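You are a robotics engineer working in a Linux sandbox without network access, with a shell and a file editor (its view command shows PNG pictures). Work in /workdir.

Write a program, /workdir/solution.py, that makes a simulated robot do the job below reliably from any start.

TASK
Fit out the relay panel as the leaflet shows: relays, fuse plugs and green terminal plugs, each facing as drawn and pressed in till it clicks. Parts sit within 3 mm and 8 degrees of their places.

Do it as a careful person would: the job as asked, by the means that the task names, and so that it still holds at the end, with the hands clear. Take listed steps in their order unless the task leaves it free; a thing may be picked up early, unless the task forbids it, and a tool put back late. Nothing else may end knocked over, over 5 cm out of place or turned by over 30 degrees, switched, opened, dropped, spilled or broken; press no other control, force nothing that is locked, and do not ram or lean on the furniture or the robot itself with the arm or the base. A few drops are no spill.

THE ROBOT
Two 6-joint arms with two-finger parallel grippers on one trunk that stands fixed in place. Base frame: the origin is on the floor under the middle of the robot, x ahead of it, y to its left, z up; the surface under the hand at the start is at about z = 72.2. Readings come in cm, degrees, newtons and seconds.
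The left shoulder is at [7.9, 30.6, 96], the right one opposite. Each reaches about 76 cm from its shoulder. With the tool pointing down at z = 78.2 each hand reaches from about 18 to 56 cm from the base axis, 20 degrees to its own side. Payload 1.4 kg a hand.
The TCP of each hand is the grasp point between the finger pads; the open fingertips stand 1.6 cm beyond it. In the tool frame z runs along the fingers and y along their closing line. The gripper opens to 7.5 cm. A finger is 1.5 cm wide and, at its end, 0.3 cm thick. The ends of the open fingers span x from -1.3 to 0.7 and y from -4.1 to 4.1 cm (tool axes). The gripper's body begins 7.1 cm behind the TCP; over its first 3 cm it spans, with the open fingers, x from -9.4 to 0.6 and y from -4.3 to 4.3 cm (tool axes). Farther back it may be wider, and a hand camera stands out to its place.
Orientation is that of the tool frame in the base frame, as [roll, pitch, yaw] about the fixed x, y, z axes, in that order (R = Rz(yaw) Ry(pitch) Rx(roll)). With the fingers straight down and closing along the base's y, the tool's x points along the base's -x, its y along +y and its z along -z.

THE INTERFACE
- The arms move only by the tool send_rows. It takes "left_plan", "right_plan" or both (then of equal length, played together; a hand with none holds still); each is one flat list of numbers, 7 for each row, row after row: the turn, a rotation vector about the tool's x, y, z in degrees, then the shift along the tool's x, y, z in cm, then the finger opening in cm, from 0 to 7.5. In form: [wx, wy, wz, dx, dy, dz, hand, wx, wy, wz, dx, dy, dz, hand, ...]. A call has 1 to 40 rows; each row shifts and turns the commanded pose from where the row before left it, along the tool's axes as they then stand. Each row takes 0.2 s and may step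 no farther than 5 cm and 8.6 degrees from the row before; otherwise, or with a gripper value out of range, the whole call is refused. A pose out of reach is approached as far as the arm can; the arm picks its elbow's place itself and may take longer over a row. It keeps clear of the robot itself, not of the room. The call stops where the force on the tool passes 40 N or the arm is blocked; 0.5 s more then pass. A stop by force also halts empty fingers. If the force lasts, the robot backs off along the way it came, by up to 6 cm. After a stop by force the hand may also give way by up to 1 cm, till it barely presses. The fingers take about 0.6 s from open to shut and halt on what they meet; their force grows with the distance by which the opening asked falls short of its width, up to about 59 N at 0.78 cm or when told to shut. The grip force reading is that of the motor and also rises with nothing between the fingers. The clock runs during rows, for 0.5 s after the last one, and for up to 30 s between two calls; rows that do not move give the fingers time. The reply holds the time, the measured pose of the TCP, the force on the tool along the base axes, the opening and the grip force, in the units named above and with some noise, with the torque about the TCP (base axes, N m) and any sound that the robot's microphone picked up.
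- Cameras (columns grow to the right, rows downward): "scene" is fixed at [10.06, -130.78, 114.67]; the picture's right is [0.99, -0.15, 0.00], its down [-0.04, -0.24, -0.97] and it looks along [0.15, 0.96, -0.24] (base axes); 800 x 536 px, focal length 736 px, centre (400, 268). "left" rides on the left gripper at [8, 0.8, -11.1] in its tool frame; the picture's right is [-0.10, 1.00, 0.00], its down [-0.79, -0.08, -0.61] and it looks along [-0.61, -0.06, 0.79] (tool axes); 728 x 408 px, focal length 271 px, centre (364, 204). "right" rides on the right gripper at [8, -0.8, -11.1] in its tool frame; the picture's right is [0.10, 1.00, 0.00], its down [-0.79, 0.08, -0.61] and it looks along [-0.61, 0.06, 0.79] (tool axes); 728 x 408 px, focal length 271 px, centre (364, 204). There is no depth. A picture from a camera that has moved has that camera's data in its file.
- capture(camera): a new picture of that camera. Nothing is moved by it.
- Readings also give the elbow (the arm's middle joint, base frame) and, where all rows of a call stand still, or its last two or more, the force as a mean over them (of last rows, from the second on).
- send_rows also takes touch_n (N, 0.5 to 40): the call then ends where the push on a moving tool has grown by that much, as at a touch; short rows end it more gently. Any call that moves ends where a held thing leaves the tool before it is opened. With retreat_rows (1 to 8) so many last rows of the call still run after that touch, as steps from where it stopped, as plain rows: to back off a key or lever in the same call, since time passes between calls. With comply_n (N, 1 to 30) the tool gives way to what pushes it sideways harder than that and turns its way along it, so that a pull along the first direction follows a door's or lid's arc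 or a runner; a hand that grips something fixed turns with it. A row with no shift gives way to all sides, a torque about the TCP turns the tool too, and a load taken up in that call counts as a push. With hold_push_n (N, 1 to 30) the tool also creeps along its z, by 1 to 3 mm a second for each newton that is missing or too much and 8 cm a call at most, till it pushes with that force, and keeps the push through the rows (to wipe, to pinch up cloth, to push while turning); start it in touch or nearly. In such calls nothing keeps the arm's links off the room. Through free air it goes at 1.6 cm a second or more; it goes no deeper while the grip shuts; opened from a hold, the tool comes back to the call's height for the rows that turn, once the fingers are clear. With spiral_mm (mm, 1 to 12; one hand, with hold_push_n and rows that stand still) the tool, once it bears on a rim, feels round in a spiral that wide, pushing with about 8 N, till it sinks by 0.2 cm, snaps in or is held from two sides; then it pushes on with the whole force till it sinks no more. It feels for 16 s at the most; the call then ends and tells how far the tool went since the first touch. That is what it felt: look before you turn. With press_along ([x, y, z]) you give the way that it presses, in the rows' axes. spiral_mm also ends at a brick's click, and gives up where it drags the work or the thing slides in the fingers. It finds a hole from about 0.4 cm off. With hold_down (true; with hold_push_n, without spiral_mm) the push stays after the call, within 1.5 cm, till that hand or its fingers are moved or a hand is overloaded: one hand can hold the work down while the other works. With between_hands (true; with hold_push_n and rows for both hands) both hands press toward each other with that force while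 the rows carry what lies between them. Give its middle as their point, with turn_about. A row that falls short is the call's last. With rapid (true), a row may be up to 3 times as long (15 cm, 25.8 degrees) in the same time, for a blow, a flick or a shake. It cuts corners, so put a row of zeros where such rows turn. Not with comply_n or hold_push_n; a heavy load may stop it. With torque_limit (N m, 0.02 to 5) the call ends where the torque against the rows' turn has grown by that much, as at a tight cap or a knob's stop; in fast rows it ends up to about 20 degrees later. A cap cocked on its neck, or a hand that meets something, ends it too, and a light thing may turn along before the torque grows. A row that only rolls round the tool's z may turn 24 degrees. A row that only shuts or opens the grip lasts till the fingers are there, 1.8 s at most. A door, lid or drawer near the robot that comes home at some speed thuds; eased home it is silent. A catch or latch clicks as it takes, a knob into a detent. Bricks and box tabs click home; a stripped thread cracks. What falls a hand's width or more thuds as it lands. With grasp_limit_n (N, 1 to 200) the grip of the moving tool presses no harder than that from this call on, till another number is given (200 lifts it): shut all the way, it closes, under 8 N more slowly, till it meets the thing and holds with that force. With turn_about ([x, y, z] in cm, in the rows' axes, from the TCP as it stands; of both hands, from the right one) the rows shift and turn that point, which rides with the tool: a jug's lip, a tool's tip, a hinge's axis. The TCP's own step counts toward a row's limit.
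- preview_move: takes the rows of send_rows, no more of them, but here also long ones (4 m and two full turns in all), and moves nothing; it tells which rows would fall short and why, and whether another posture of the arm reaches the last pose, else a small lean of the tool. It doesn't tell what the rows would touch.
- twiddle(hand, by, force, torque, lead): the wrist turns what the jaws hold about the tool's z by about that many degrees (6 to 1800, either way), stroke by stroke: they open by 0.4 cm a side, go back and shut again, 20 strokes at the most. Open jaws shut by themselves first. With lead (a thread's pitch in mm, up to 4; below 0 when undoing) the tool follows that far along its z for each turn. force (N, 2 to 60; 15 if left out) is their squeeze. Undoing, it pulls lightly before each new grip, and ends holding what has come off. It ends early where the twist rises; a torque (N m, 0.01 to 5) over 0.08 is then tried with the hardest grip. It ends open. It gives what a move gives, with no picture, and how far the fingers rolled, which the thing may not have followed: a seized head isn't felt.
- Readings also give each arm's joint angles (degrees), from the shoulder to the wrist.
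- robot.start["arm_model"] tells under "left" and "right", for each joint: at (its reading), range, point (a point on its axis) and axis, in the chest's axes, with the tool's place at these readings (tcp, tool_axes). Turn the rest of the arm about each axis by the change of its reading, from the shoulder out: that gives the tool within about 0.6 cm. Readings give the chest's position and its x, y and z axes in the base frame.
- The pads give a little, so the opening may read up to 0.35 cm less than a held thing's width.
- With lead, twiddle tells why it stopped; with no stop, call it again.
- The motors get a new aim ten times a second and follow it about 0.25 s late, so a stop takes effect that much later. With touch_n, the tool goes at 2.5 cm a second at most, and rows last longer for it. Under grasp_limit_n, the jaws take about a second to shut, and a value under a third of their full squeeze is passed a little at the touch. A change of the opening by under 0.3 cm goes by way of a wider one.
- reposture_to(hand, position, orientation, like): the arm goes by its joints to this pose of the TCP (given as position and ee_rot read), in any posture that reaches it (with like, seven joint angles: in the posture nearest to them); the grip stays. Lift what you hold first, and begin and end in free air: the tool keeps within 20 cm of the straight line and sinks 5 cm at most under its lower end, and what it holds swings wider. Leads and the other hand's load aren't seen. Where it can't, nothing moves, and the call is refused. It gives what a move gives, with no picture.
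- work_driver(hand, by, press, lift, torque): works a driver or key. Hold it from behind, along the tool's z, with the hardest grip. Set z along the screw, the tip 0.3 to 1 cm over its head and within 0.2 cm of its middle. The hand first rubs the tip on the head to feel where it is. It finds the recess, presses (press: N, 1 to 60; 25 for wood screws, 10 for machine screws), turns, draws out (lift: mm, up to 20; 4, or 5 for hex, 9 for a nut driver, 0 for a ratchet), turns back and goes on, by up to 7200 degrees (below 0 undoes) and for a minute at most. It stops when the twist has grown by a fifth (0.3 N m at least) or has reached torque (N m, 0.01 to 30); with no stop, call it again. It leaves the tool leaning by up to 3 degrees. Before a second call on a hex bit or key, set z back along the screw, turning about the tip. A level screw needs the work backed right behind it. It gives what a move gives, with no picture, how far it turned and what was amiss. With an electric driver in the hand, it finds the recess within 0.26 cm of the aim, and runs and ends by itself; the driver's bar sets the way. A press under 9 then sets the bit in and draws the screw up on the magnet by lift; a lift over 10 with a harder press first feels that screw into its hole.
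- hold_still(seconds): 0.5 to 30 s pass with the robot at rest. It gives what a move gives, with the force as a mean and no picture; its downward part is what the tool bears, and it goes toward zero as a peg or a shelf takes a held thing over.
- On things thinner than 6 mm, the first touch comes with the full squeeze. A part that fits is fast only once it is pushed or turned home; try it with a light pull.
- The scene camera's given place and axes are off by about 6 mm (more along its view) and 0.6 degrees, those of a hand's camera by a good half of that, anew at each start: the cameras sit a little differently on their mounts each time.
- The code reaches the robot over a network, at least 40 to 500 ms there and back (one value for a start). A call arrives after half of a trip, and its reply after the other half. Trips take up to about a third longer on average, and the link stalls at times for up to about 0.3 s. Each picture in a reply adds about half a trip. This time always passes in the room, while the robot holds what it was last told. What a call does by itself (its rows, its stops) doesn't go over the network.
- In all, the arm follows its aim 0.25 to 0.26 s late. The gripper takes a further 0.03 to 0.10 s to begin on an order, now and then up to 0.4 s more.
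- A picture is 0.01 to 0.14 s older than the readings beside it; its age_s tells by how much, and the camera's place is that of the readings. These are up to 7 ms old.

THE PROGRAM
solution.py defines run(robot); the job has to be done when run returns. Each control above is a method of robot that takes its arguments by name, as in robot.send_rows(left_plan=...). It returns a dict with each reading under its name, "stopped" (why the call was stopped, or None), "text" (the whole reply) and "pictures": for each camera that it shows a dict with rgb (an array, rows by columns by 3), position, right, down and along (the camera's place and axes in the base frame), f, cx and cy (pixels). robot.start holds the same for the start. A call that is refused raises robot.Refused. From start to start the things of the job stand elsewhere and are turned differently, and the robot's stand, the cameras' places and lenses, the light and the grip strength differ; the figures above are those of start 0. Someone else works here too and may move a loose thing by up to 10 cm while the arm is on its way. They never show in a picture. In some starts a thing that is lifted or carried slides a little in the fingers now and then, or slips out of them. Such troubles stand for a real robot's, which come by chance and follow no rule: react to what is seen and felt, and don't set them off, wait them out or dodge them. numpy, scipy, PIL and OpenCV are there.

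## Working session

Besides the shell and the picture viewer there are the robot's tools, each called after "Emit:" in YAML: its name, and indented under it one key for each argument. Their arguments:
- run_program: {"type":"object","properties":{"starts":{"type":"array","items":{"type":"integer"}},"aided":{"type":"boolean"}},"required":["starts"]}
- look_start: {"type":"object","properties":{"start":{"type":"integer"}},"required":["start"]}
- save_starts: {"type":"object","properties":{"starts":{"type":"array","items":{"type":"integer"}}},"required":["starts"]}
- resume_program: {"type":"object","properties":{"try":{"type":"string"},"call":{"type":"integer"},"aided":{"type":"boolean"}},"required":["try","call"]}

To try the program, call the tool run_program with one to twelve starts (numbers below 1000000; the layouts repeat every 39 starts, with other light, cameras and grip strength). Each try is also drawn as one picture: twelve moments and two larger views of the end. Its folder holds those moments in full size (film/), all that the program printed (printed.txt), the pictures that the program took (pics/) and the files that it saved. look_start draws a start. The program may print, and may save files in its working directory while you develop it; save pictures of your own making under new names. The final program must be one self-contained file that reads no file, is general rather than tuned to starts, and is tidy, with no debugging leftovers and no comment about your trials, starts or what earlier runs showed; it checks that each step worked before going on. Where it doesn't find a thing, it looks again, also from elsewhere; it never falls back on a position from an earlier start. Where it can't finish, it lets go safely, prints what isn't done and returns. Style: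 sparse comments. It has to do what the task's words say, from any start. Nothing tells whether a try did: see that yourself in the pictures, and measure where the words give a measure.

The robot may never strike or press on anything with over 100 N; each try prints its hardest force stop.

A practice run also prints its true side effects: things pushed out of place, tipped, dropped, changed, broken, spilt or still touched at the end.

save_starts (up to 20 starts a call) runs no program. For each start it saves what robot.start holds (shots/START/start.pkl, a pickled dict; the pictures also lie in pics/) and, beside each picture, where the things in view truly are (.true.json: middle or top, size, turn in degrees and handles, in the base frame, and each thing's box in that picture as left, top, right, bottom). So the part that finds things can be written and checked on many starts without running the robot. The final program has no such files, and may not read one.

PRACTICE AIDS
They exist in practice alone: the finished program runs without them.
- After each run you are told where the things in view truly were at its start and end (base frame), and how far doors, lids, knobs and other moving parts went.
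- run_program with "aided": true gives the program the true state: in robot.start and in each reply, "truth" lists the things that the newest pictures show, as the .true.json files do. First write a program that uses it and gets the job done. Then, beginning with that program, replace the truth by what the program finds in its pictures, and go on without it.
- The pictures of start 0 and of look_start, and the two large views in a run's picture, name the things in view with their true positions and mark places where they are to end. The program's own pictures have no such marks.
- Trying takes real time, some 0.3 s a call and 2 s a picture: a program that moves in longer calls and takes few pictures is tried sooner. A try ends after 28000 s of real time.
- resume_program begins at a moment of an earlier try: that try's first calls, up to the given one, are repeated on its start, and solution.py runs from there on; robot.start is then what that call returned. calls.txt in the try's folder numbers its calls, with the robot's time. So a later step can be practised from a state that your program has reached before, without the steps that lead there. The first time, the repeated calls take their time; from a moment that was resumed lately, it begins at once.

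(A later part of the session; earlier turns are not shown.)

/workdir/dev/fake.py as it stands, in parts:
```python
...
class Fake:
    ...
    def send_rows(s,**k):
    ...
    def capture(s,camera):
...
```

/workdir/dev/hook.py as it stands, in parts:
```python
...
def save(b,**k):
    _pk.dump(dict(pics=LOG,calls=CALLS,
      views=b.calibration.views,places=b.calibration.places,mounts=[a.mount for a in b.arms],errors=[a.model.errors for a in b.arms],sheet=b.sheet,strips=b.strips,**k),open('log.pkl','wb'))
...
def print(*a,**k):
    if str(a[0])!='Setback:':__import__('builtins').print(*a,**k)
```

```bash
cd /workdir; cat src/j_skills.py
```

```text
# ---------------------------------------------------------------- handling the parts

PAD_GIVE = 0.1
# Where the foot is aimed in turn, from the middle of its socket, and how hard it is then pressed.
TOUCHES = [(0, 0, 19), (0, 0, 21), (0, 0, 23), (0, 0.22, 21), (0, -0.22, 21), (0.22, 0, 21), (-0.22, 0, 21), (0, 0, 26)]


class Held(Guess):
    """A part in the hand; its pose is given in the tool's frame."""

    def __init__(self, kind, T, colour):
        axis = np.abs(T[1, :3]).argmax()
        normal, middle = T[:3, axis] * np.sign(T[1, axis]), kind.bounds.mean(0)
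        R = rot(unit(np.cross(normal, Y)) * np.arccos(min(normal[1], 1))) @ T[:3, :3]
        super().__init__(kind, pose(R, apply(T, middle) * (1, 0, 1) - R @ middle))
        self.colour, self.nearer = colour, 0.055 * kind.size[2]  # rounded edges make it look farther off than it is

    @property
    def sight(self):
        return unit((apply(self.T, -FOOT * Z) - nominal_mount(0)[:3, 3]) * (1, 0, 1))

    @property
    def foot(self):
        return apply(self.T, -FOOT * Z) - self.nearer * self.sight

    @property
    def width(self):
        return span(self.kind, inv(self.T)) - PAD_GIVE


def has_sunk(arm, P):
    """Whether the foot of the held part is down in the socket where the part is to have this pose."""
    foot = apply(inv(P) @ arm.tool, arm.held.foot)
    return bool(foot[2] < -0.42 and length(foot[:2]) < 0.8)


class Fitter(Bench):
    def close_look(self, arm, place, earlier=()):
        """A picture of a place from nearby, and from another side than earlier ones."""
        def preference(q, sight):
            cost = 0.5 * length(q - arm.q) + 6 * np.abs(sight[:, 2] + 0.88)
            return cost + sum(2 * unit(sight[:, :2]) @ unit((place - p.camera[:3, 3])[:2]) for p in earlier)

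        self.travel(arm, self.viewpoint(arm, place, 19, preference))
        return self.look(arm)

    def examine(self, part, kinds):
        """Finds out how a loose part lies; gives the ranked guesses."""
        arm = self.clear_for(self.arms[int(part.place[1] < 0)])
        pictures, options, snuggest, part.guess = [], [], 0, None
        for wanted in (0.85, 0.68, 0.5):
            pictures.append(self.close_look(arm, part.place, pictures))
            self.note_parts(pictures[-1])
            if part not in self.loose:
                raise Trouble("the part is no longer there")
            options += resting_guesses(pictures[-1], part.colour, kinds, part.place, self.on_strip(part.place))
            guesses = options + (leaning_guesses(pictures, part.colour, kinds, part.place) if pictures[1:] else [])
            for picture in pictures:
                guesses = review(guesses, picture, part.colour)
            guesses = [guess for guess in guesses if length(guess.centre - guesses[0].centre) < 1.5]
            show(pictures[-1], 'examine', part.colour, guesses, guesses[0].centre)
            snuggest = max(snuggest, guesses[0].snug)
            if guesses[0].snug > wanted and all(guess.cost > guesses[0].cost + 0.8 for guess in guesses[1:]):
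                break
        if guesses[0].snug < 0.5 or snuggest < 0.66 and guesses[0].kind is FUSE or self.is_fitted(guesses[0].centre):
            part.tries += 2
            if self.on_panel(part.place):
                self.loose.remove(part)
            raise Trouble("it does not look like the part")
        part.guess, part.place = guesses[0], guesses[0].centre
        self.note_neighbours(part, pictures[-1])
        return guesses

    def note_neighbours(self, part, picture):
        self.note_parts(picture, part)
        picture.hide(part.guess.corners)
        for other in self.loose:
            if other.guess is None and length(other.place - part.place) < 7:
                guesses = resting_guesses(picture, other.colour, KINDS[other.colour], other.place, self.on_strip(other.place))
                if snugness(guesses[0].kind, guesses[0].T, picture, other.colour) > 0.5:
                    other.guess = guesses[0]

    def on_strip(self, place):
        return bool(self.strips) and Obstacles(self.strips).distances(np.r_[place[:2], TABLE + 0.7][None]).min() < -0.3

    def reach_round(self, arm, T, rise, spare, play=0.15):
        """Brings the open fingers round a part, from where they stand clear of it."""
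        above, back = shifted(T, rise), 1.2 * unit(rise)
        arm.go(above)
        trim = arm.settle(above, PAD, back, (0.5, max(spare - 0.3, 0.15), 0.5))
        arm.go(shifted(T, trim), 0.6)
        arm.settle(T, PAD, back, (play, max(play, 0.25), play), trim)
        say('reached', twist_between(T, arm.tool)[3:], trim)
        if length(apply(arm.tool, PAD) - apply(T, PAD)) > 0.6 + play:
            raise Trouble("the fingers do not get round it")

    def pick(self, part, seats, shake):
        checkpoint(self, 'pick', part, seats)
        part.tries += 1
        guesses = self.examine(part, {seat.kind: None for seat in seats})
        arm, G, opening = Planner(self, part.guess.kind, seats, part).pick(part.guess, shake)
        if arm is None:
            raise Trouble("no way to grasp it")
        say('pick', arm.name, 0, G[:3, 1], G[:3, 2], opening)
        self.clear_for(arm)
        T = part.guess.T @ G
        rise = apply(part.guess.T, grid(*part.guess.kind.bounds.T))[:, 2].max() + 0.5 - apply(T, FINGER_END)[:, 2].min()
        arm.grip = opening
        self.travel(arm, shifted(T, Z * (rise + 0.9)))
        picture = self.look(arm)
        guess = review(guesses, picture, part.colour)[0]
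        show(picture, 'review', part.colour, [guess], guess.centre - part.place)
        if not guess.same_as(part.guess) or guess.snug < 0.3:
            part.guess = None
            self.note_parts(picture)
            raise Trouble("it does not lie as it seemed to")
        flip = min(symmetries(guess.kind), key=lambda S: angle_between(guess.T @ S, part.guess.T))
        spare, play = (opening - span(guess.kind, G)) / 2, 0.3 if guess.kind is RELAY and rest_of(guess.T) == 0 else 0.15
        try:
            self.reach_round(arm, guess.T @ flip @ G, Z * rise, spare, play)
            in_hand = inv(arm.tool) @ guess.T
            arm.set_grip(0, 4)
            if Held(guess.kind, in_hand, part.colour).width + 0.22 < arm.opening < span(guess.kind, G):
                arm.lift(1.2)  # a part gripped askew turns only once it is out of its slot
            held = min((Held(seat.kind, in_hand, part.colour) for seat in seats),
                       key=lambda held: abs(held.width - arm.opening) + 0.01 * (held.kind is not guess.kind))
            say('shut', arm.opening, held.width, held.kind.name)
            if abs(held.width - arm.opening) > 0.22:
                arm.go(guess.T @ inv(in_hand), 0.4)
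                raise Trouble("the grasp missed")
        except Trouble:
            arm.set_grip(opening, 3)
            arm.lift(rise + 1)
            raise
        arm.held = held
        self.loose.remove(part)
        self.bare.share[length((CHART - part.place)[..., :2]) < 3.5] = 1
        arm.lift(3.5)
        self.see_held(arm, self.look(arm), fresh=True)

    def see_held(self, arm, picture, fresh=False):
        """Finds how the part sits in the fingers; it may have slid since the last picture."""
        held, view = arm.held, picture.copy()
        view.camera = arm.mount
        view.mask_hand(arm.mount, fingers=False)
        T = fit_in_hand(held, view, held.colour, fresh)
        show(picture, 'held', held.colour, [Guess(held.kind, arm.tool @ T)], round(snugness(held.kind, T, view, held.colour), 2), np.degrees(rotvec(T @ inv(held.T))), apply(T, held.kind.centre) - held.centre, arm.opening)
        held.T = T

    def hand_over(self, giver, planner):
        checkpoint(self, 'hand over', giver)
        taker, held = self.other(giver), giver.held
        kind, G = held.kind, inv(held.T)
        for _, wished in islice(planner.takeovers(giver, G), 5):
            P = planner.meeting(giver, G, wished)
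            if P is not None:
                break
        else:
            raise Trouble("no room to change hands")
        say('meet', P[:3, 3], wished[:3, 1], wished[:3, 2])
        self.travel(giver, P @ G)
        self.see_held(giver, self.look(giver))
        H = next((H for _, H in planner.takeovers(giver, inv(held.T)) if angle_between(H, wished) < 15), None)
        if H is None:
            raise Trouble("the part has slid")
        taker.grip = span(kind, H) + 1.6
        self.travel(taker, giver.tool @ held.T @ STAND_OFF @ H)
        shift, rise = np.zeros(3), kind.size[2] + 0.4 - apply(H, FINGER_END)[:, 2].min()
        try:
            for extra in (2.5, 0.4):
                taker.go(shifted(giver.tool @ held.T, shift) @ shifted(H, (rise + extra) * Z))
                shift, snug = self.see_offered(giver, shift, self.look(taker))
            if snug < 0.36:
                raise Trouble("the other hand does not see the part well")
            shift = self.see_taker(giver, shift)
            offered = shifted(giver.tool @ held.T, shift)
            self.reach_round(taker, offered @ H, rise * offered[:3, 2], 0.8)
            taken = Held(kind, inv(taker.tool) @ shifted(giver.tool @ held.T, shift), held.colour)
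            taker.set_grip(0, 4)
            say('taken', taker.opening, taken.width)
            if abs(taken.width - taker.opening) > 0.3:
                raise Trouble("the other hand missed the part")
        except Trouble:
            taker.set_grip(span(kind, H) + 1.6, 3)
            taker.go(shifted(taker.tool, 5 * P[:3, 2]))
            raise
        giver.held, taker.held = None, taken
        giver.set_grip(span(kind, G) + 1.4, 3)
        giver.go(giver.tool @ inv(G) @ withdrawn(G))
        self.park(giver)
        self.see_held(taker, self.look(taker), fresh=True)

    def see_offered(self, giver, shift, picture):
        """How far the part in one hand is, for the other hand's camera, from where its own arm has it."""
        held = giver.held
        guess = Guess(held.kind, shifted(giver.tool @ held.T, shift))
        guess = match_outlines(picture, held.colour, [guess], guess.centre, 1.0, facing=True)[0]
        for _ in range(2):
            view, tool = picture.copy(), guess.T @ inv(held.T)
            eye = apply(inv(tool), view.camera[:3, 3])
            for rim in finger_rims(giver.opening):
                if eye[1] / rim[4, 1] > 1:
                    view.hide(apply(tool, np.vstack([rim, rim[-1] * (1, 0, 1) + rim[4] * Y])))
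            guess.T = refine_part(guess, [view], held.colour, stiffness(1, 0.3), (8, 5, 3, 2.5, 2, 1.5))
        show(picture, 'offered', held.colour, [guess], guess.centre - apply(giver.tool, held.centre))
        return guess.centre - apply(giver.tool, held.centre), snugness(held.kind, guess.T, view, held.colour)

    def see_taker(self, giver, shift):
        """Corrects that shift along the taking hand's line of sight, by where the giving hand sees its finger."""
        taker, picture = self.other(giver), self.look(giver)
        tool, centre = shifted(taker.tool, -shift), apply(giver.tool, giver.held.centre)
        sight = unit(centre - apply(tool, taker.mount[:3, 3]))
        steps = grid(np.linspace(-1.5, 1.5, 61), np.linspace(-0.4, 0.4, 17))
        scores = finger_agreement(picture, tool, taker.opening, steps @ (sight, unit(np.cross(sight, centre - picture.camera[:3, 3]))))
        best = (scores - 0.05 * length(steps)).argmax()
        say('taker seen', steps[best], scores[best])
        return shift - sight * steps[best, 0] * (scores[best] > 0.4)

    def put_down(self, arm, P):
        say('put down', P[:3, 3])
        held = arm.held
        self.travel(arm, shifted(P @ inv(held.T), 2 * Z))
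        self.see_held(arm, self.look(arm))
        arm.go(shifted(P @ inv(held.T), 0.8 * Z))
        arm.go(shifted(P @ inv(held.T), -0.25 * Z), 0.3)
        self.loose.insert(0, Loose(held.colour, apply(P, held.kind.centre), 4, Guess(held.kind, P)))
        self.let_go(arm, 2)

    def let_go(self, arm, wider):
        arm.held = None
        arm.send([arm.q])
        arm.set_grip(arm.opening + wider, 3)
        arm.lift(3.5)

    def sight_seat(self, arm, goal, touching=False):
        """The pose that a part is to have, as this arm has it."""
        picture = self.look(arm, not touching, touching)
        if picture.panel is None and picture.telling:
            raise Trouble("the panel is not seen")
        P = (self.calibration.panel if picture.panel is None else picture.panel) @ goal
        if arm.held:
            self.see_held(arm, picture)
            note(picture, goal=goal, over=inv(P) @ arm.tool @ arm.held.T, nearer=arm.held.nearer)
            say('sight', twist_between(P, arm.tool @ arm.held.T) * ([57.3] * 3 + [1] * 3), twist_between(self.calibration.panel @ goal, P)[3:])
        return P

    def touch_down(self, arm, goal, P, spot):
        """Sets the foot down lightly till it is seen to land close enough; tells whether it did."""
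        held, trim = arm.held, np.zeros(3)
        for k in range(8):
            R = (P @ inv(held.T))[:3, :3]
            arm.touch(pose(R, apply(P, spot) - R @ held.foot + trim), held.foot)
            if arm.clicked:
                return True
            seen = self.sight_seat(arm, goal, touching=True)
            miss = apply(arm.tool, held.foot) - apply(seen, spot)
            say('touch', miss, arm.heard)
            if has_sunk(arm, seen) or length(miss[:2]) < 0.11 + 0.02 * k and miss[2] < 0.12 + 0.12 * k:
                return True
            trim = np.clip(trim - beyond_scatter(miss * (1, 1, 0)) - Z * max(miss[2], 0), (-1.5, -1.5, -0.5), 1.5)
        return False

    def press_home(self, arm, seat, goal):
        """Presses the held part into its socket; the seat is filled once the foot is in."""
        held, P = arm.held, self.sight_seat(arm, goal)
        for x, y, force in TOUCHES:
            if length(twist_between(P, arm.tool @ held.T)[3:5]) > 2 or angle_between(P, arm.tool @ held.T) > 12:
                raise Trouble("the part is not over its seat")
            if self.touch_down(arm, goal, P, (x, y, 0)):
                with suppress(Trouble):
                    arm.press(held.foot, force)
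                if arm.clicked or not arm.held:
                    return
                P = self.sight_seat(arm, goal, touching=True)
                seat.filled = has_sunk(arm, P)
                if seat.filled:
                    return
                # The foot stands on the rim, so its seeming height tells how far from the camera it truly is.
                height = apply(inv(P) @ arm.tool, held.foot)[2]
                held.nearer = np.clip(held.nearer + height / min(arm.tool[2, :3] @ held.sight, -0.3), -0.3, 0.8)
                say('depth', held.nearer)
            arm.lift(2)
            P = self.sight_seat(arm, goal)
            seat.filled = has_sunk(arm, P)
            if seat.filled:
                return
        raise Trouble("it does not go in")

    def tamp(self, arm, seat, goal, force):
        """Presses with shut fingers on a part that stands in its socket."""
        R, ends = arm.tool[:3, :3], FINGER_END[:2]
        tip = ends.mean(0) if abs(R[2, 0]) < 0.05 else ends[(ends @ R[2]).argmin()]
        over = goal @ pose(p=(seat.kind.size[2] + 0.2) * Z)
        arm.go(pose(R, apply(self.calibration.panel @ over, 1.5 * Z) - R @ tip))
        arm.set_grip(0.3, 3)
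        T = pose(R, self.sight_seat(arm, over)[:3, 3] - R @ tip)
        arm.touch(shifted(T, arm.settle(shifted(T, 0.8 * Z), tip, Z, (0.2, 0.15, 0.3))), tip)
        arm.press(tip, force)
        arm.lift(3)

    def plug_in(self, arm, seat, goal):
        self.travel(arm, self.calibration.panel @ shifted(goal, 5.6 * Z) @ inv(arm.held.T))
        try:
            if length(twist_between(self.sight_seat(arm, goal), arm.tool @ arm.held.T) * (10, 10, 10, 1, 1, 0)) > 2.5:
                return
        except Trouble:
            return self.find_panel(arm)
        self.travel(arm, self.calibration.panel @ shifted(goal, (FOOT + 1.6) * Z) @ inv(arm.held.T))
        checkpoint(self, 'plug in ' + seat.name, arm, seat, goal)
        arm.heard = ""
        try:
            self.press_home(arm, seat, goal)
        finally:
            seat.clicked, seat.filled = arm.clicked, seat.filled or arm.clicked
            if seat.filled:
                self.let_go(arm, 1.1)
        for force in (18, 22, 26, 26):
            if seat.filled and not seat.clicked:
                say('tamp')
                with suppress(Trouble):
                    self.tamp(arm, seat, goal, force)
                seat.clicked = arm.clicked
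        if seat.filled and not seat.clicked:
            place = apply(self.calibration.panel @ goal, (seat.kind.size[2] - 0.4) * Z)
            picture = self.close_look(arm, place)
            if sample(picture.share(seat.colour), picture.project(place + grid(*[(-0.3, 0.3)] * 3))).mean() < 0.3:
                seat.filled = False
                self.note_fall(seat.colour, place)
        say('SEATED', seat.name if seat.clicked else seat.name + '?')
```

```bash
cd /workdir; cat src/k_main.py; cat src/f_arm.py
```

```text
# ---------------------------------------------------------------- the job

class Job(Fitter):
    @property
    def holder(self):
        return next((arm for arm in self.arms if arm.held), None)

    def carry_on(self, arm, seats, give_up=False):
        """Takes the held part one stage further."""
        held = self.clear_for(arm).held
        planner = Planner(self, held.kind, [seat for seat in seats if seat.colour == held.colour])
        G = inv(held.T)
        finish, seat, goal = planner.finish(arm, G)
        takeover = planner.takeover_cost(arm, G)
        put_down, P = planner.put_down(arm, G, arm.tool @ held.T, 2 if give_up else 0.8)
        say('next', np.round([finish, takeover, put_down], 1))
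        if P is not None and (give_up or put_down + 1 < min(finish, takeover)):
            self.put_down(arm, P)
        elif finish < min(takeover + 1, NEVER):
            self.plug_in(arm, seat, goal)
        elif takeover < NEVER:
            self.hand_over(arm, planner)
        else:
            raise Trouble("no way on with this grasp")

    def candidates(self, seats):
        parts = [part for part in self.loose if part.tries < 4 and any(seat.colour == part.colour for seat in seats)]
        return sorted(parts, key=lambda part: part.tries + 1.5 * (part.votes < 3) + 0.5 * (part.place[0] > 62))

    def recover(self):
        """Notes where a part has fallen, and draws the hands back from what they are near."""
        for arm in self.arms:
            if arm.lost:
                self.note_fall(arm.lost.colour, apply(arm.tool, arm.lost.centre))
                arm.lost = None
            if clearance(arm, arm.tool, arm.grip, self.obstacles(), arm.held) < 0.5:
                with suppress(Trouble, self.robot.Refused):
                    arm.go(shifted(arm.tool, 3 * Z + 1.5 * X * (arm.tool[0, 3] < 27 and arm.tool[2, 3] > TABLE + 6)))

    def attempt(self, action, *arguments):
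        try:
            action(*arguments)
            return True
        except Exception as trouble:
            print("Setback:", trouble)
            say('TROUBLE', trouble, where(trouble))
            self.recover()
            return False

    def fit_one(self, seats):
        """Fills one of these seats; tells whether that worked."""
        setbacks = in_hand = surveys = 0
        for _ in range(30):
            parts = self.candidates(seats)
            if self.holder:
                worked = self.attempt(self.carry_on, self.holder, seats, in_hand > 2)
                in_hand += not worked
            elif parts:
                own = [seat for seat in seats if seat.colour == parts[0].colour]
                worked, in_hand = self.attempt(self.pick, parts[0], own, np.clip(2 * setbacks - 2, 0, 6)), 0
            elif surveys < 4:
                worked, surveys = self.attempt(self.survey), surveys + 1
            else:
                break
            if any(seat.filled for seat in seats):
                return True
            setbacks += not worked
        for _ in range(3):
            if self.holder:
                self.attempt(self.carry_on, self.holder, [], True)
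        return False

    def report(self):
        missing = [f"{seat.name} ({seat.colour} {seat.kind.name})" for seat in self.seats if not seat.clicked]
        print("Not fitted: " + ", ".join(missing) if missing else "All parts have clicked in.")


def run(robot):
    job = Job(robot)
    for arm in job.arms:
        job.attempt(arm.repose, arm.model.joints(arm.rest))
    for step in job.steps:
        all(job.fit_one([seat for seat in step if not seat.filled]) for _ in step)
    for arm in job.arms * 2:
        job.attempt(job.park, arm)
    job.report()
# ---------------------------------------------------------------- driving an arm

class Trouble(Exception):
    """A step did not work; the caller looks again and tries anew."""


SPRINGS = np.array([80, 80, 80, 10, 10, 10])  # N m per radian that a joint is off its command
RUN_UP = np.radians([0.7, 1, 1.3, 1.5, 1.3, 1.3])


def friction(q):
    """How far each joint trails its command."""
    load = np.abs(gravity_torque(q))
    return np.radians([0.22, 0.2, 0.2, 0.6, 0.63, 0.6] + load * [0, 0.12, 0.1, 0.15, 0.15, 0])


def beyond_scatter(miss):
    """The share of a miss that is likely to come again."""
    return miss * (0.45 + 0.55 * min(length(miss) / 0.8, 1))


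class Arm:
    def __init__(self, robot, name):
        self.robot, self.name, self.side = robot, name, SIDES[name]
        self.model = ArmModel(np.round(robot.start["chest position"], 1) + (6, 30 * self.side, 0))
        self.mount = nominal_mount(self.side)
        self.q, self.slack = np.zeros(6), np.zeros(6)
        self.read(robot.start)
        self.aim, self.grip = self.q.copy(), min(self.opening, 7.5)
        self.rest = pose(turn(Z, 15 * self.side) @ DOWN, (27, 41 * self.side, TABLE + 25))
        self.held, self.lost, self.heard, self.pair = None, None, "", [self]

    @property
    def clicked(self):
        return "snap" in self.heard or "click" in self.heard

    @property
    def tool(self):
        return self.model.tool(self.q, self.slack)

    def imagined(self, T, grip):
        twin = copy(self)
        twin.q, twin.slack, twin.grip, twin.held = self.model.joints(T), 0, grip, None
        return twin

    def read(self, reply):
        R = Rotation.from_euler("xyz", reply[self.name + "_ee_rot"], degrees=True).as_matrix()
        q = inverse(pose(R, np.array(reply[self.name + "_position"]) - self.model.shoulder))
        a = reply[self.name + "_joint angles"]
        coarse = np.radians([-self.side * a[0], a[1], a[3] - 90, a[4], self.side * (a[5] - 90), -self.side * a[6]])
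        if not np.abs(q - coarse).max() < 0.03:
            q = coarse
        self.slack = np.clip(self.slack + np.degrees(q - self.q) / 0.25, -1, 1)
        self.q, self.opening = q, reply[self.name + "_width"]

    def rows(self, aims):
        """Plan rows that lead the command through these joint angles."""
        rows = []
        for a, b in zip([self.aim, *aims], aims):
            for count in range(1, 200):
                T = forward(np.linspace(a, b, count + 1))
                steps = twist_between(T[:-1], T[1:])
                if length(steps[:, 3:]).max() < 4.5 and length(steps[:, :3]).max() < 0.145:
                    break
            rows += [[*np.degrees(step[:3]), *step[3:], self.grip] for step in steps]
        return np.array(rows)

    def take(self, reply):
        self.heard += str(reply.get("heard", ""))
        for arm in self.pair:
            arm.read(reply)

    def send(self, aims, still=0):
        """Plays the command through these joint angles."""
        if not np.isfinite(aims).all():
            raise Trouble("out of reach")
        rows = self.rows([*aims, *[aims[-1]] * still])
        self.aim = np.array(aims[-1])
        for k in range(0, len(rows), 40):
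            reply = self.robot.send_rows(**{self.name + "_plan": rows[k:k + 40].ravel().tolist()})
            self.take(reply)
            problem = reply["stopped"] or "out of reach" in reply["text"] and "out of reach"
            if problem:
                say('STOP', {k: v for k, v in reply.items() if not k.startswith(('left_', 'right_', 'chest', 'text', 'pic'))})
                self.repose(self.q)
            for arm in self.pair:
                if arm.held and arm.opening < 0.45:
                    arm.held, arm.lost, problem = None, arm.held, "the part slipped out"
            if problem:
                raise Trouble(problem)

    def follow(self, path, still=1):
        """Leads the joints through these angles, commanding as far ahead as their friction needs."""
        aims, last, lag = [], self.q, self.aim - self.q
        for q in path:
            moving = np.abs(q - last) > 1e-4
            lag = np.where(moving, np.sign(q - last) * friction(q), lag)
            aims.append(np.clip(q + lag, LOWER - 0.02, UPPER + 0.02))
            last = q
        self.send(aims, still)

    def line(self, T, step=1.0):
        """Joint angles along the straight way to a tool pose."""
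        start = self.tool
        twist = twist_between(start, T)
        count = int(max(length(twist[3:]) / step, length(twist[:3]) / 0.08)) + 1
        poses = nudged(start, np.linspace(0, twist, count + 1))
        path = self.model.joints(poses, self.slack)
        if leeway(path[1:]).min() < -1:
            raise Trouble("out of reach")
        slack = np.clip(self.slack + np.degrees(path - path[0]) / 0.12, -1, 1)
        return self.model.joints(poses, slack)[1:]

    def touch(self, T, point):
        """Comes down to a pose and a little farther, so that a point on the tool rests on what is there."""
        self.approach(T, point, 1.5 * Z, [self.model.joints(shifted(T, -0.45 * Z)) - self.model.joints(T)])

    def press(self, point, most):
        """Presses a point on the tool down till something clicks. It eases off in the same call, or it would count as blocked."""
        links, rest = self.q + self.model.joint_error(self.q, self.slack), self.aim
        T = forward(links) @ pose(p=point)
        give = -T[2, :3] @ jacobian(links, T)[3:] / (100 * SPRINGS)
        for force in (14, most):
            if not self.clicked:
                shares = np.array([0.2, 0.4, 0.6, 0.8, 0.9, 1, 1, 1, 0.7, 0.4, 0.1])
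                self.send(np.clip(rest + np.outer(force * shares, give), LOWER - 0.02, UPPER + 0.02))
                say('press', force, self.heard, apply(self.tool, point))
        self.send([self.q], 1)

    def set_grip(self, width, rows=2):
        self.grip = float(np.clip(width, 0, 7.5))
        self.send([self.aim] * rows)

    def repose(self, q):
        """An absolute move, after which the command is known exactly."""
        T = shifted(forward(q), self.model.shoulder)
        angles = Rotation.from_matrix(T[:3, :3]).as_euler("xyz", degrees=True)
        try:
            self.take(self.robot.reposture_to(hand=self.name, position=T[:3, 3].tolist(), orientation=angles.tolist()))
            self.aim = q if np.abs(q - self.q).max() < 0.1 else self.q
        except self.robot.Refused:
            self.aim = self.q

    def go(self, T, step=1.0):
        self.follow(self.line(T, step))

    def lift(self, height):
        """Goes straight up, or as nearly so as the joints allow."""
        asides = grid(*[np.linspace(-1.5, 1.5, 11)] * 2, (0,))
        poses = shifted(self.tool, asides + height * Z)
        self.go(poses[(length(asides) + 10 * (leeway(self.model.joints(poses)) < 0)).argmin()])

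    def approach(self, T, point, back, onward=()):
        """Draws a point on the tool back and comes at a pose, every joint moving enough not to stick."""
        q = self.model.joints(T)
        if leeway(q) < 0:
            raise Trouble("out of reach")
        weights = np.array([5, 5, 5, 1, 2, 0.7])
        J, wish = jacobian(q, forward(q) @ pose(p=point)) * weights[:, None], np.r_[0, 0, 0, back @ T[:3, :3]] * weights
        straight = np.linalg.solve(J.T @ J + 2 * np.eye(6), J.T @ wish)
        offsets = straight + np.random.default_rng(0).normal(size=(6000, 6)) * RUN_UP
        offsets = np.clip(np.sign(offsets) * np.maximum(np.abs(offsets), RUN_UP), LOWER - q, UPPER - q)
        dipping = offsets[:, 1] * (wish @ J[:, 1]) < 0
        offset = offsets[(length(offsets @ J.T - wish) + 0.5 * length(offsets) + 0.4 * dipping).argmin()]
        q, lag = self.model.joints(T, -np.sign(offset)), np.sign(offset) * friction(q)
        aims = [q + offset + lag] * 3 + [q - lag + step for step in (offset, offset / 2, 0, *onward)]
        self.send(np.clip(aims, LOWER - 0.02, UPPER + 0.02), 1)

    def settle(self, T, point, back, tolerance, trim=np.zeros(3)):
        """Approaches a pose till a point on the tool is within tolerance (tool axes); gives the aim's correction."""
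        for k in range(6):
            miss = apply(self.tool, point) - apply(T, point)
            better = trim - beyond_scatter(miss)
            if length(miss @ T[:3, :3] / tolerance) < 1 + 0.15 * k or spare_reach(self.model.joints(shifted(T, better))) < 0.5:
                break
            trim = better
            self.approach(shifted(T, trim), point, back)
        return trim
```

```bash
cd /workdir; tail -90 runs/032_start3930/calls.txt | cut -c1-260; ls runs/032_start3930/pics | tail -40
```

```text
487 980.4 s send_rows
488 982.0 s send_rows
489 983.8 s send_rows
490 985.0 s send_rows
491 986.5 s send_rows
492 986.8 s capture
493 989.2 s send_rows
494 991.6 s send_rows
495 994.0 s send_rows
496 997.0 s send_rows
497 1000.0 s send_rows
498 1001.1 s send_rows
499 1002.7 s send_rows
500 1004.1 s send_rows
501 1005.5 s send_rows
502 1005.8 s capture
503 1008.2 s send_rows
504 1010.6 s send_rows
505 1012.8 s send_rows
506 1015.1 s send_rows
507 1018.2 s send_rows
508 1021.2 s send_rows
509 1022.4 s send_rows
510 1024.0 s send_rows
511 1025.4 s send_rows
512 1026.8 s send_rows
513 1027.0 s capture
514 1029.5 s send_rows
515 1031.8 s send_rows
516 1034.2 s send_rows
517 1036.6 s send_rows
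518 1039.6 s send_rows
519 1042.6 s send_rows
520 1043.8 s send_rows
521 1045.6 s send_rows
522 1047.0 s send_rows
523 1048.3 s send_rows
524 1048.6 s capture
525 1051.0 s send_rows
526 1053.4 s send_rows
527 1055.8 s send_rows
528 1058.2 s send_rows
529 1061.2 s send_rows
530 1064.2 s send_rows
531 1065.4 s send_rows
532 1067.2 s send_rows
533 1069.0 s send_rows
534 1069.2 s capture
535 1073.1 s send_rows
536 1074.1 s reposture_to
537 1076.7 s send_rows
538 1077.0 s capture
539 1080.2 s send_rows
540 1080.5 s capture
541 1082.0 s send_rows
542 1083.5 s send_rows
543 1085.7 s send_rows
544 1087.7 s send_rows
545 1089.5 s send_rows
546 1089.8 s capture
547 1094.5 s send_rows
548 1094.8 s capture
549 1099.3 s send_rows
550 1101.0 s send_rows
551 1101.3 s capture
552 1103.0 s send_rows
553 1103.2 s capture
554 1103.7 s capture
555 1105.2 s send_rows
556 1107.3 s send_rows
557 1108.7 s send_rows
558 1110.5 s send_rows
559 1112.1 s send_rows
560 1114.3 s send_rows
561 1118.3 s send_rows
562 1119.3 s reposture_to
563 1119.5 s capture
564 1123.4 s send_rows
565 1123.7 s capture
566 1127.4 s send_rows
567 1127.7 s capture
568 1130.5 s send_rows
569 1130.7 s capture
570 1134.2 s send_rows
571 1135.4 s send_rows
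572 1136.4 s send_rows
573 1138.0 s send_rows
574 1139.8 s send_rows
575 1144.0 s send_rows
576 1145.0 s reposture_to
528_left.json
528_left.png
530_left.json
530_left.png
532_left.json
532_left.png
537_left.json
537_left.png
543_left.json
543_left.png
553_left.json
553_left.png
565_left.json
565_left.png
576_left.json
576_left.png
586_left.json
586_left.png
590_right.json
590_right.png
592_right.json
592_right.png
599_right.json
599_right.png
601_right.json
601_right.png
604_left.json
604_left.png
606_left.json
606_left.png
607_right.json
607_right.png
616_left.json
616_left.png
618_left.json
618_left.png
620_left.json
620_left.png
622_left.json
622_left.png
```

View /workdir/runs/032_start3930/film.png

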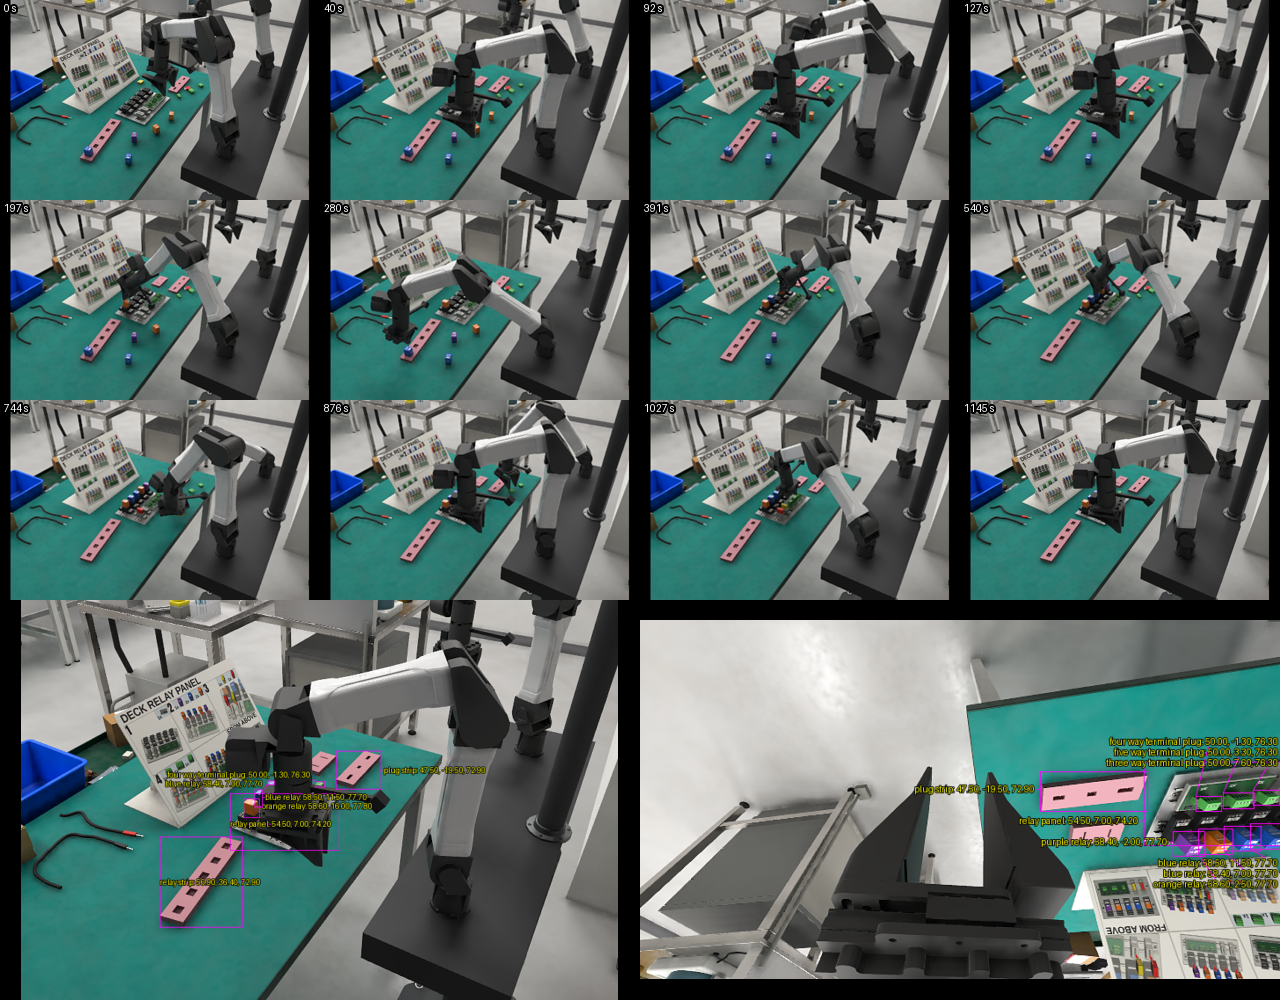

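```bash
cd /workdir; sed -n 425,492p runs/032_start3930/calls.txt | awk '{printf "%s %s %s | ", $1,$2,$4} END{print ""}'; ls runs/032_start3930/pics | grep png | tail -45 | tr '\n' ' '; echo; cat runs/032_start3930/pics/537_left.json | head -30; cat dev/hook.py | head -120
```

```text
425 858.5 send_rows | 426 858.7 capture | 427 863.8 send_rows | 428 864.1 capture | 429 876.4 send_rows | 430 876.7 capture | 431 880.8 send_rows | 432 882.5 send_rows | 433 884.6 send_rows | 434 886.8 send_rows | 435 888.6 send_rows | 436 890.4 send_rows | 437 890.7 capture | 438 899.4 send_rows | 439 899.6 capture | 440 901.2 send_rows | 441 903.0 send_rows | 442 904.0 send_rows | 443 905.6 send_rows | 444 907.4 send_rows | 445 909.0 send_rows | 446 909.3 capture | 447 916.0 send_rows | 448 916.2 capture | 449 917.9 send_rows | 450 919.5 send_rows | 451 921.3 send_rows | 452 923.1 send_rows | 453 923.3 capture | 454 927.1 send_rows | 455 927.4 capture | 456 930.7 send_rows | 457 932.3 send_rows | 458 932.5 capture | 459 934.1 send_rows | 460 934.4 capture | 461 934.9 capture | 462 936.3 send_rows | 463 937.9 send_rows | 464 940.1 send_rows | 465 942.3 send_rows | 466 944.5 send_rows | 467 946.2 send_rows | 468 948.3 send_rows | 469 950.5 send_rows | 470 954.3 send_rows | 471 955.3 reposture_to | 472 955.5 capture | 473 959.1 send_rows | 474 959.4 capture | 475 961.2 send_rows | 476 961.5 capture | 477 964.3 send_rows | 478 964.6 capture | 479 967.6 send_rows | 480 967.9 capture | 481 970.8 send_rows | 482 971.1 capture | 483 974.5 send_rows | 484 977.6 send_rows | 485 978.8 send_rows | 486 979.0 capture | 487 980.4 send_rows | 488 982.0 send_rows | 489 983.8 send_rows | 490 985.0 send_rows | 491 986.5 send_rows | 492 986.8 capture | 
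434_right.png 442_right.png 444_right.png 447_left.png 449_left.png 450_right.png 459_left.png 461_left.png 463_left.png 465_left.png 474_right.png 476_right.png 479_right.png 486_right.png 488_right.png 495_right.png 497_right.png 503_right.png 505_right.png 508_left.png 510_left.png 511_right.png 522_left.png 524_left.png 526_left.png 528_left.png 530_left.png 532_left.png 537_left.png 543_left.png 553_left.png 565_left.png 576_left.png 586_left.png 590_right.png 592_right.png 599_right.png 601_right.png 604_left.png 606_left.png 607_right.png 616_left.png 618_left.png 620_left.png 622_left.png 
{"position": [50.17, -2.34, 90.58], "right": [-0.9927, 0.1076, 0.0544], "down": [0.1205, 0.8955, 0.4285], "along": [-0.0026, 0.4319, -0.9019], "f": 271.2, "cx": 364.0, "cy": 204.0, "age_s": 0.045}import pickle as _pk, time as _tm, os as _os
np.set_printoptions(precision=2,suppress=True,linewidth=190)
LOG=[];CALLS=[];_snap=Bench.snap;_T0=_tm.process_time();_N=[0]
def _s(self,arm):
    p=_snap(self,arm);p.e=dict(h=arm.name,f=p.f,q=p.q,slack=p.slack,panel=None,camera=p.camera,mount=arm.mount,width=p.width,other=p.other,filled=[s.name for s in self.seats if s.filled],held=[(a.name,a.held.kind.name,a.held.T.copy(),a.tool,a.held.colour) for a in self.arms if a.held]);LOG.append(p.e)
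    return p
def note(p,**k):p.e.update(k)
Bench.snap=_s
def say(*a): print(f'[{len(LOG)-1} c{_N[0]} {_tm.process_time()-_T0:.0f}]',*a,file=open('say.txt','a') if _os.path.basename(_os.getcwd())!='tmp' else None)
class Tap:
    def __init__(s,r):s._r=r;s.start=r.start;s.Refused=r.Refused
    def __getattr__(s,n):
        def f(**k):
            _N[0]+=1;r=getattr(s._r,n)(**k)
            CALLS.append(dict(n=_N[0],call=n,pic=len(LOG),args={a:v for a,v in k.items() if not a.endswith('plan')},hands=[a[:-5] for a in k if a.endswith('plan')],aim={a.name:a.aim.copy() for a in s.bench.arms},r={a:v for a,v in r.items() if a!='pictures'}));return r
        return f
_init=Bench.__init__
def _i(self,robot):
    t=Tap(robot);_init(self,t);t.bench=self;globals()['BENCH']=self
Bench.__init__=_i
def _ids():return {**{k.name:k for k in [RELAY,FUSE,*PLUGS.values()]},**{n:c for n,c in globals().items() if isinstance(c,type) and c.__module__==__name__}}
def _enc(o,memo,ids):
    if id(o) in ids:return ('@id',ids[id(o)])
    if isinstance(o,Tap):return ('@robot',)
    if isinstance(o,Picture):return None
    if type(o).__module__==__name__:
        if id(o) in memo:return ('@ref',id(o))
        memo.add(id(o));return ('@obj',type(o).__name__,id(o),{k:_enc(v,memo,ids) for k,v in vars(o).items()})
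    if isinstance(o,(list,tuple)):return type(o)(_enc(v,memo,ids) for v in o)
    if isinstance(o,dict):return {k:_enc(v,memo,ids) for k,v in o.items() if k!='pictures'}
    return o
def _dec(o,memo,tap):
    if isinstance(o,tuple) and o and isinstance(o[0],str) and o[0][:1]=='@':
        if o[0]=='@id':return _ids()[o[1]]
        if o[0]=='@robot':return tap
        if o[0]=='@ref':return memo[o[1]]
        x=memo[o[2]]=object.__new__(_ids()[o[1]]);vars(x).update(_dec(o[3],memo,tap));return x
    if isinstance(o,(list,tuple)):return type(o)(_dec(v,memo,tap) for v in o)
    if isinstance(o,dict):return {k:_dec(v,memo,tap) for k,v in o.items()}
    return o
def checkpoint(b,tag,*more):
    say('ck',tag);_pk.dump(_enc((b,*more),set(),{id(v):k for k,v in _ids().items()}),open(f'ck{_N[0]}.pkl','wb'))
def restore(robot,path):
    t=Tap(robot);x=_dec(_pk.load(open(path,'rb')),{},t);t.bench=globals()['BENCH']=x[0];return x
def save(b,**k):
    _pk.dump(dict(pics=LOG,calls=CALLS,
      views=b.calibration.views,places=b.calibration.places,mounts=[a.mount for a in b.arms],errors=[a.model.errors for a in b.arms],sheet=b.sheet,strips=b.strips,**k),open('log.pkl','wb'))
def show(p,tag,colour,g,*more):
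    note(p,fit=(g[0].kind.name,g[0].T),tag=tag,colour=colour)
    say(tag,colour,[(x.kind.name[:5],rest_of(x.T),round(float(x.cost),1)) for x in g[:2]] if len(g)>1 else '','snug %.2f'%snugness(g[0].kind,g[0].T,p,colour) if tag!='held' else '',*more)
_run=run
def run(robot):
    try:_run(robot)
    finally:save(BENCH);say('end; MB',__import__('resource').getrusage(0).ru_maxrss//1024)
def where(e):return ' '.join(f.name+(':%d'%f.lineno if not isinstance(e,Trouble) or f.name in('hand_over','pick','plug_in','reach_round') else '') for f in __import__('traceback').extract_tb(e.__traceback__)[1:])
def print(*a,**k):
    if str(a[0])!='Setback:':__import__('builtins').print(*a,**k)
```

```bash
cd /workdir; grep -n "capture" -B6 -A14 src/*.py | head -80; python3 - <<'E'
from PIL import Image
import glob
d='runs/032_start3930/pics/'
fs=['530_left','532_left','537_left','543_left','586_left','622_left']
ims=[Image.open(d+f+'.png') for f in fs]
W,H=ims[0].size
o=Image.new('RGB',(2*W,3*H))
for i,m in enumerate(ims):o.paste(m,((i%2)*W,(i//2)*H))
o.save('/tmp/m3930.png')
E
```

```text
src/h_world.py-108-
src/h_world.py-109-    def clear_for(self, arm):
src/h_world.py-110-        self.park(self.other(arm))
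src/h_world.py-111-        return arm
src/h_world.py-112-
src/h_world.py-113-    def snap(self, arm):
src/h_world.py:114:        reply = self.robot.capture(camera=arm.name)
src/h_world.py-115-        arm.heard += str(reply.get("heard", ""))
src/h_world.py-116-        picture = Picture(reply["pictures"][arm.name], arm.tool @ arm.mount, arm.mount, arm.opening)
src/h_world.py-117-        picture.arm, picture.q, picture.slack, picture.panel = arm, arm.q, arm.slack, None
src/h_world.py-118-        picture.steady, other = np.abs(arm.aim - arm.q).max() < 0.08, self.other(arm)
src/h_world.py-119-        picture.other = np.vstack([moved(other.tool, hand_balls(other, other.opening)), link_balls(other, other.tool)])
src/h_world.py-120-        return picture
src/h_world.py-121-
src/h_world.py-122-    def fitted_boxes(self):
src/h_world.py-123-        return [apply(seat.T, seat.kind.corners[0] * 1.1) for seat in self.seats if seat.filled]
src/h_world.py-124-
src/h_world.py-125-    def without_parts(self, picture, fitted=True):
src/h_world.py-126-        """The picture with the other arm and the held and fitted parts masked."""
src/h_world.py-127-        picture = picture.copy()
src/h_world.py-128-        picture.hide_balls(picture.other)
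```

View /tmp/m3930.png

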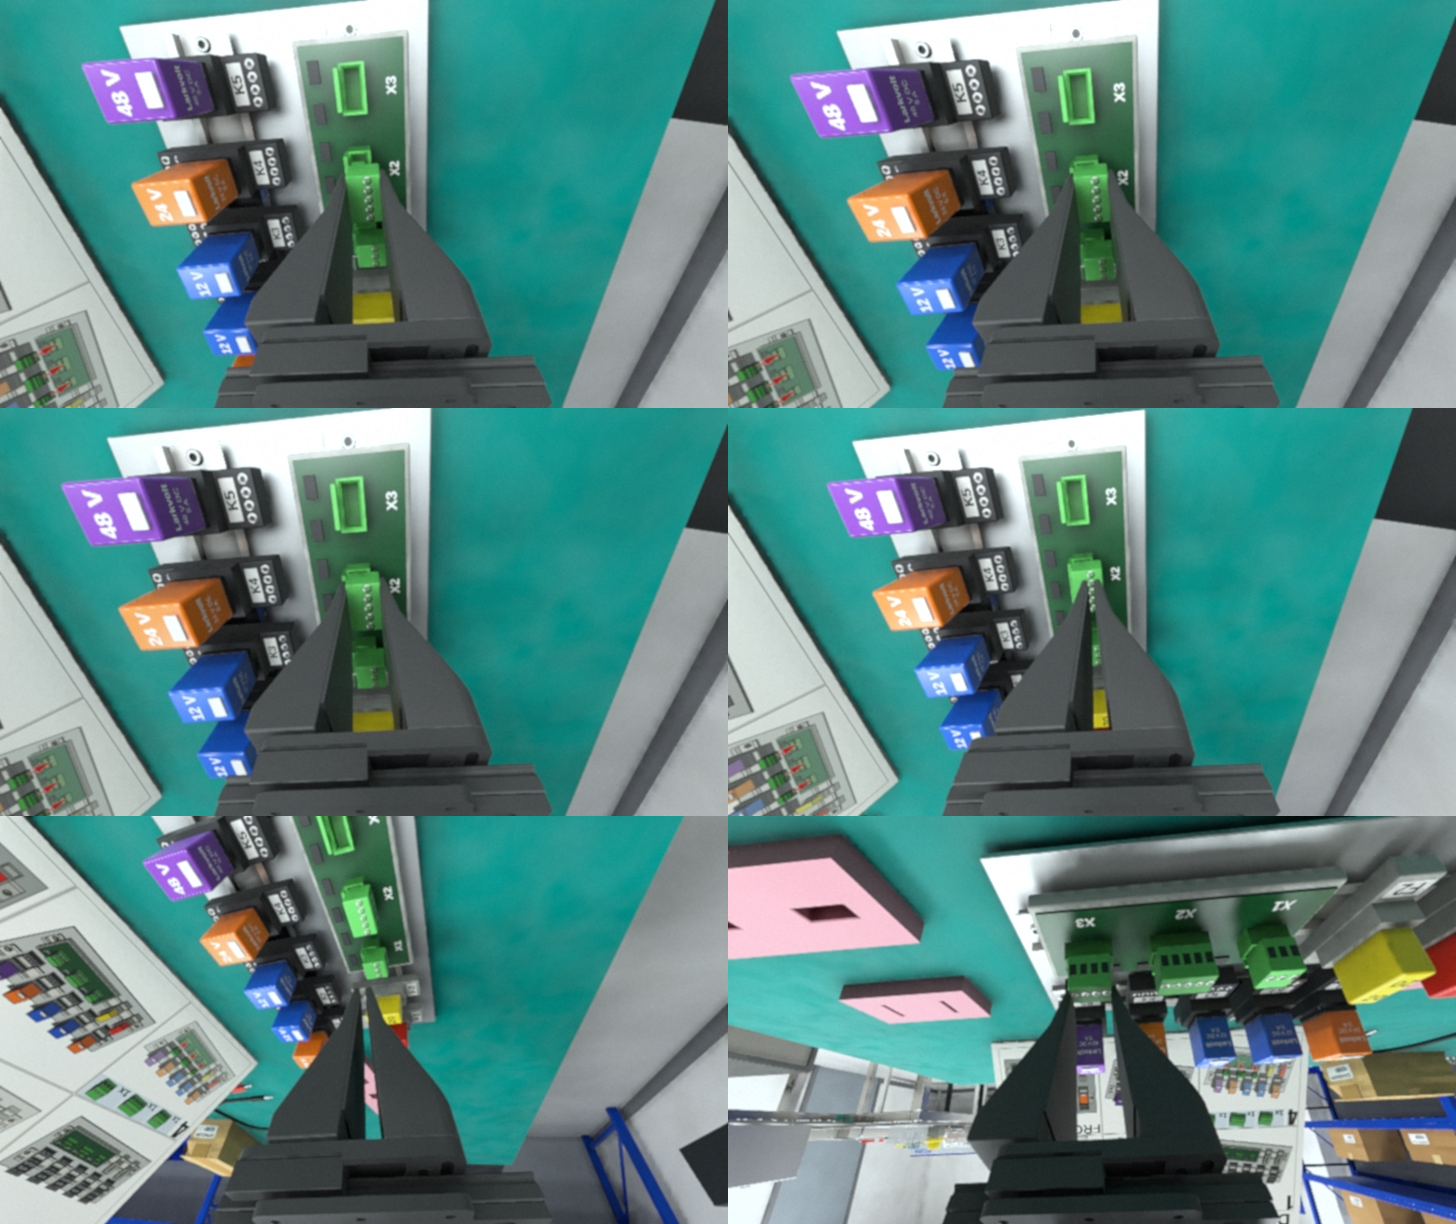

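```bash
cd /workdir; cat > dev/pull.py <<'E'
import numpy as np
from scipy.spatial.transform import Rotation
def plug(r):
    return [(t.get('name'),{k:v for k,v in t.items() if k in('middle','top')}) for t in (r.get('truth') or []) if isinstance(t,dict) and ('way' in str(t.get('name')) or 'panel' in str(t.get('name')))]
def run(robot):
    r=robot.start
    print('START', r.get('heard'), r.get('stopped')); print(r['text'][:900])
    c=robot.capture(camera='left'); print('cap', c.get('heard'), plug(c) or str(c.get('truth'))[:600])
    for k in range(10):
        R=Rotation.from_euler('xyz',r['left_ee_rot'],degrees=True).as_matrix()
        d=R.T@np.array([0,0,0.5])
        r=robot.send_rows(left_plan=[0,0,0,*d,0]+[0,0,0,0,0,0,0]*3)
        c=robot.capture(camera='left')
        print(k, r['left_position'], r['left_force'], r['left_width'], r.get('heard'), r['stopped'], [p for p in plug(c) if 'five' in p[0] or 'panel' in p[0]])
E
cp dev/pull.py solution.py
```

```text
(no output)
```

Emit:
resume_program:
  try: "032_start3930"
  call: 484
  aided: true

```text
start 3930: the program ran to its end; ended at 998 s after 21 calls; force stops 0; side effects: rp plug1 is still touched; picture: runs/033_start3930/film.png
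truly, at the start (base frame, cm): relay panel middle [54.5, 7.0, 74.2], turned -90.0 degrees; orange relay middle [37.4, 9.5, 74.4], turned -160.0 degrees; blue relay middle [55.1, 46.6, 75.1], turned -80.0 degrees; blue relay middle [39.4, 41.4, 74.4], turned -159.0 degrees; orange relay middle [38.9, 21.1, 74.4], turned -117.0 degrees; purple relay middle [44.3, 30.3, 74.4], turned 30.0 degrees; red fuse plug middle [41.9, -18.1, 72.8], turned 30.0 degrees; yellow fuse plug middle [68.1, -10.8, 72.8], turned 176.0 degrees; three way terminal plug middle [42.5, -8.8, 73.0], turned 54.0 degrees; five way terminal plug middle [38.7, -16.5, 73.0], turned 74.0 degrees; four way terminal plug middle [36.7, -24.2, 73.0], turned -121.0 degrees; plug strip middle [47.5, -19.5, 72.9], turned -90.0 degrees; relay strip middle [56.9, 36.4, 72.9], turned -80.0 degrees; fuse strip middle [58.5, -16.5, 72.9], turned -90.0 degrees
truly, at the end (base frame, cm): relay panel middle [54.5, 7.0, 74.2], turned -90.0 degrees; orange relay middle [58.6, 16.0, 77.8], turned -90.0 degrees; blue relay middle [58.5, 11.5, 77.7], turned -90.0 degrees; blue relay middle [58.4, 7.0, 77.7], turned -90.0 degrees; orange relay middle [58.6, 2.5, 77.7], turned -89.0 degrees; purple relay middle [58.4, -2.0, 77.7], turned -91.0 degrees; red fuse plug middle [50.3, 16.2, 76.8], turned 91.0 degrees; yellow fuse plug middle [50.3, 12.4, 76.8], turned 90.0 degrees; three way terminal plug middle [50.0, 7.6, 76.3], turned -90.0 degrees; five way terminal plug middle [50.0, 3.3, 76.3], turned -90.0 degrees; four way terminal plug middle [36.7, -24.2, 73.0], turned -121.0 degrees; fuse strip middle [58.5, -16.5, 72.9], turned -90.0 degrees; plug strip middle [47.5, -19.5, 72.9], turned -90.0 degrees;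 leaflet middle [82.5, 4.4, 85.5], turned -91.0 degrees; relay strip middle [56.9, 36.4, 72.9], turned -80.0 degrees; banana plug middle [81.2, 33.1, 72.6], turned -165.0 degrees
START None None
clock: 977.6
left_position: [49.97, 3.31, 77.92]
left_ee_rot: [175.5, -11.7, -89.7]
left_force: [-6.6, 3.7, 6.3]
left_moment: [0.03, -0.15, -0.05]
left_width: 1.54
left_gripper_force: 51.7
left_joint angles: [22.8, 61.2, 0.0, 61.3, 57.1, 77.5, 112.7]
left_elbow: [29.22, 20.31, 108.71]
right_position: [26.7, -40.42, 97.03]
right_ee_rot: [-179.3, -1.9, 166.7]
right_force: [0.0, 0.6, -1.2]
right_moment: [-0.01, -0.02, -0.02]
right_width: 3.91
right_gripper_force: 0.1
right_joint angles: [-23.9, 2.2, 0.0, 105.0, 74.6, 91.0, -10.6]
right_elbow: [8.82, -31.21, 122.41]
left joints allow a turn about the tool's z of: [60.0, 0.0]
chest position: [-0.02, 0.02, 96.0]
chest axes: [[1.0, 0.0, 0.0001], [0.0, 1.0, 0.0], [-0.0001, 0.0, 1.0]]
cap None [('relay panel', {}), ('three way terminal plug', {}), ('five way terminal plug', {}), ('four way terminal plug', {})]
0 [49.97, 3.3, 77.93] [-7.8, 5.0, 4.7] 1.54 None None [('relay panel', {}), ('five way terminal plug', {})]
1 [49.96, 3.31, 77.95] [-5.1, 3.3, 3.4] 1.54 None None [('relay panel', {}), ('five way terminal plug', {})]
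2 [49.95, 3.33, 77.96] [-5.2, 3.2, 1.6] 1.54 None None [('relay panel', {}), ('five way terminal plug', {})]
3 [49.92, 3.33, 77.97] [-6.5, 3.6, 0.3] 1.54 None None [('relay panel', {}), ('five way terminal plug', {})]
4 [49.9, 3.34, 77.98] [-4.7, 3.1, -0.1] 1.54 None None [('relay panel', {}), ('five way terminal plug', {})]
5 [49.88, 3.35, 77.99] [-3.9, 1.9, -4.1] 1.54 None None [('relay panel', {}), ('five way terminal plug', {})]
6 [49.88, 3.34, 78.01] [-2.7, 1.8, -4.0] 1.54 None None [('relay panel', {}), ('five way terminal plug', {})]
7 [49.9, 3.34, 78.03] [0.4, 0.8, -5.1] 1.54 None None [('relay panel', {}), ('five way terminal plug', {})]
8 [49.91, 3.34, 78.04] [0.0, 0.1, -5.7] 1.54 None None [('relay panel', {}), ('five way terminal plug', {})]
9 [49.92, 3.35, 78.05] [-1.0, 0.2, -8.3] 1.54 None None [('relay panel', {}), ('five way terminal plug', {})]
```

```bash
cd /workdir; cp dev/sol_031_final.py solution.py
```

```text
(no output)
```

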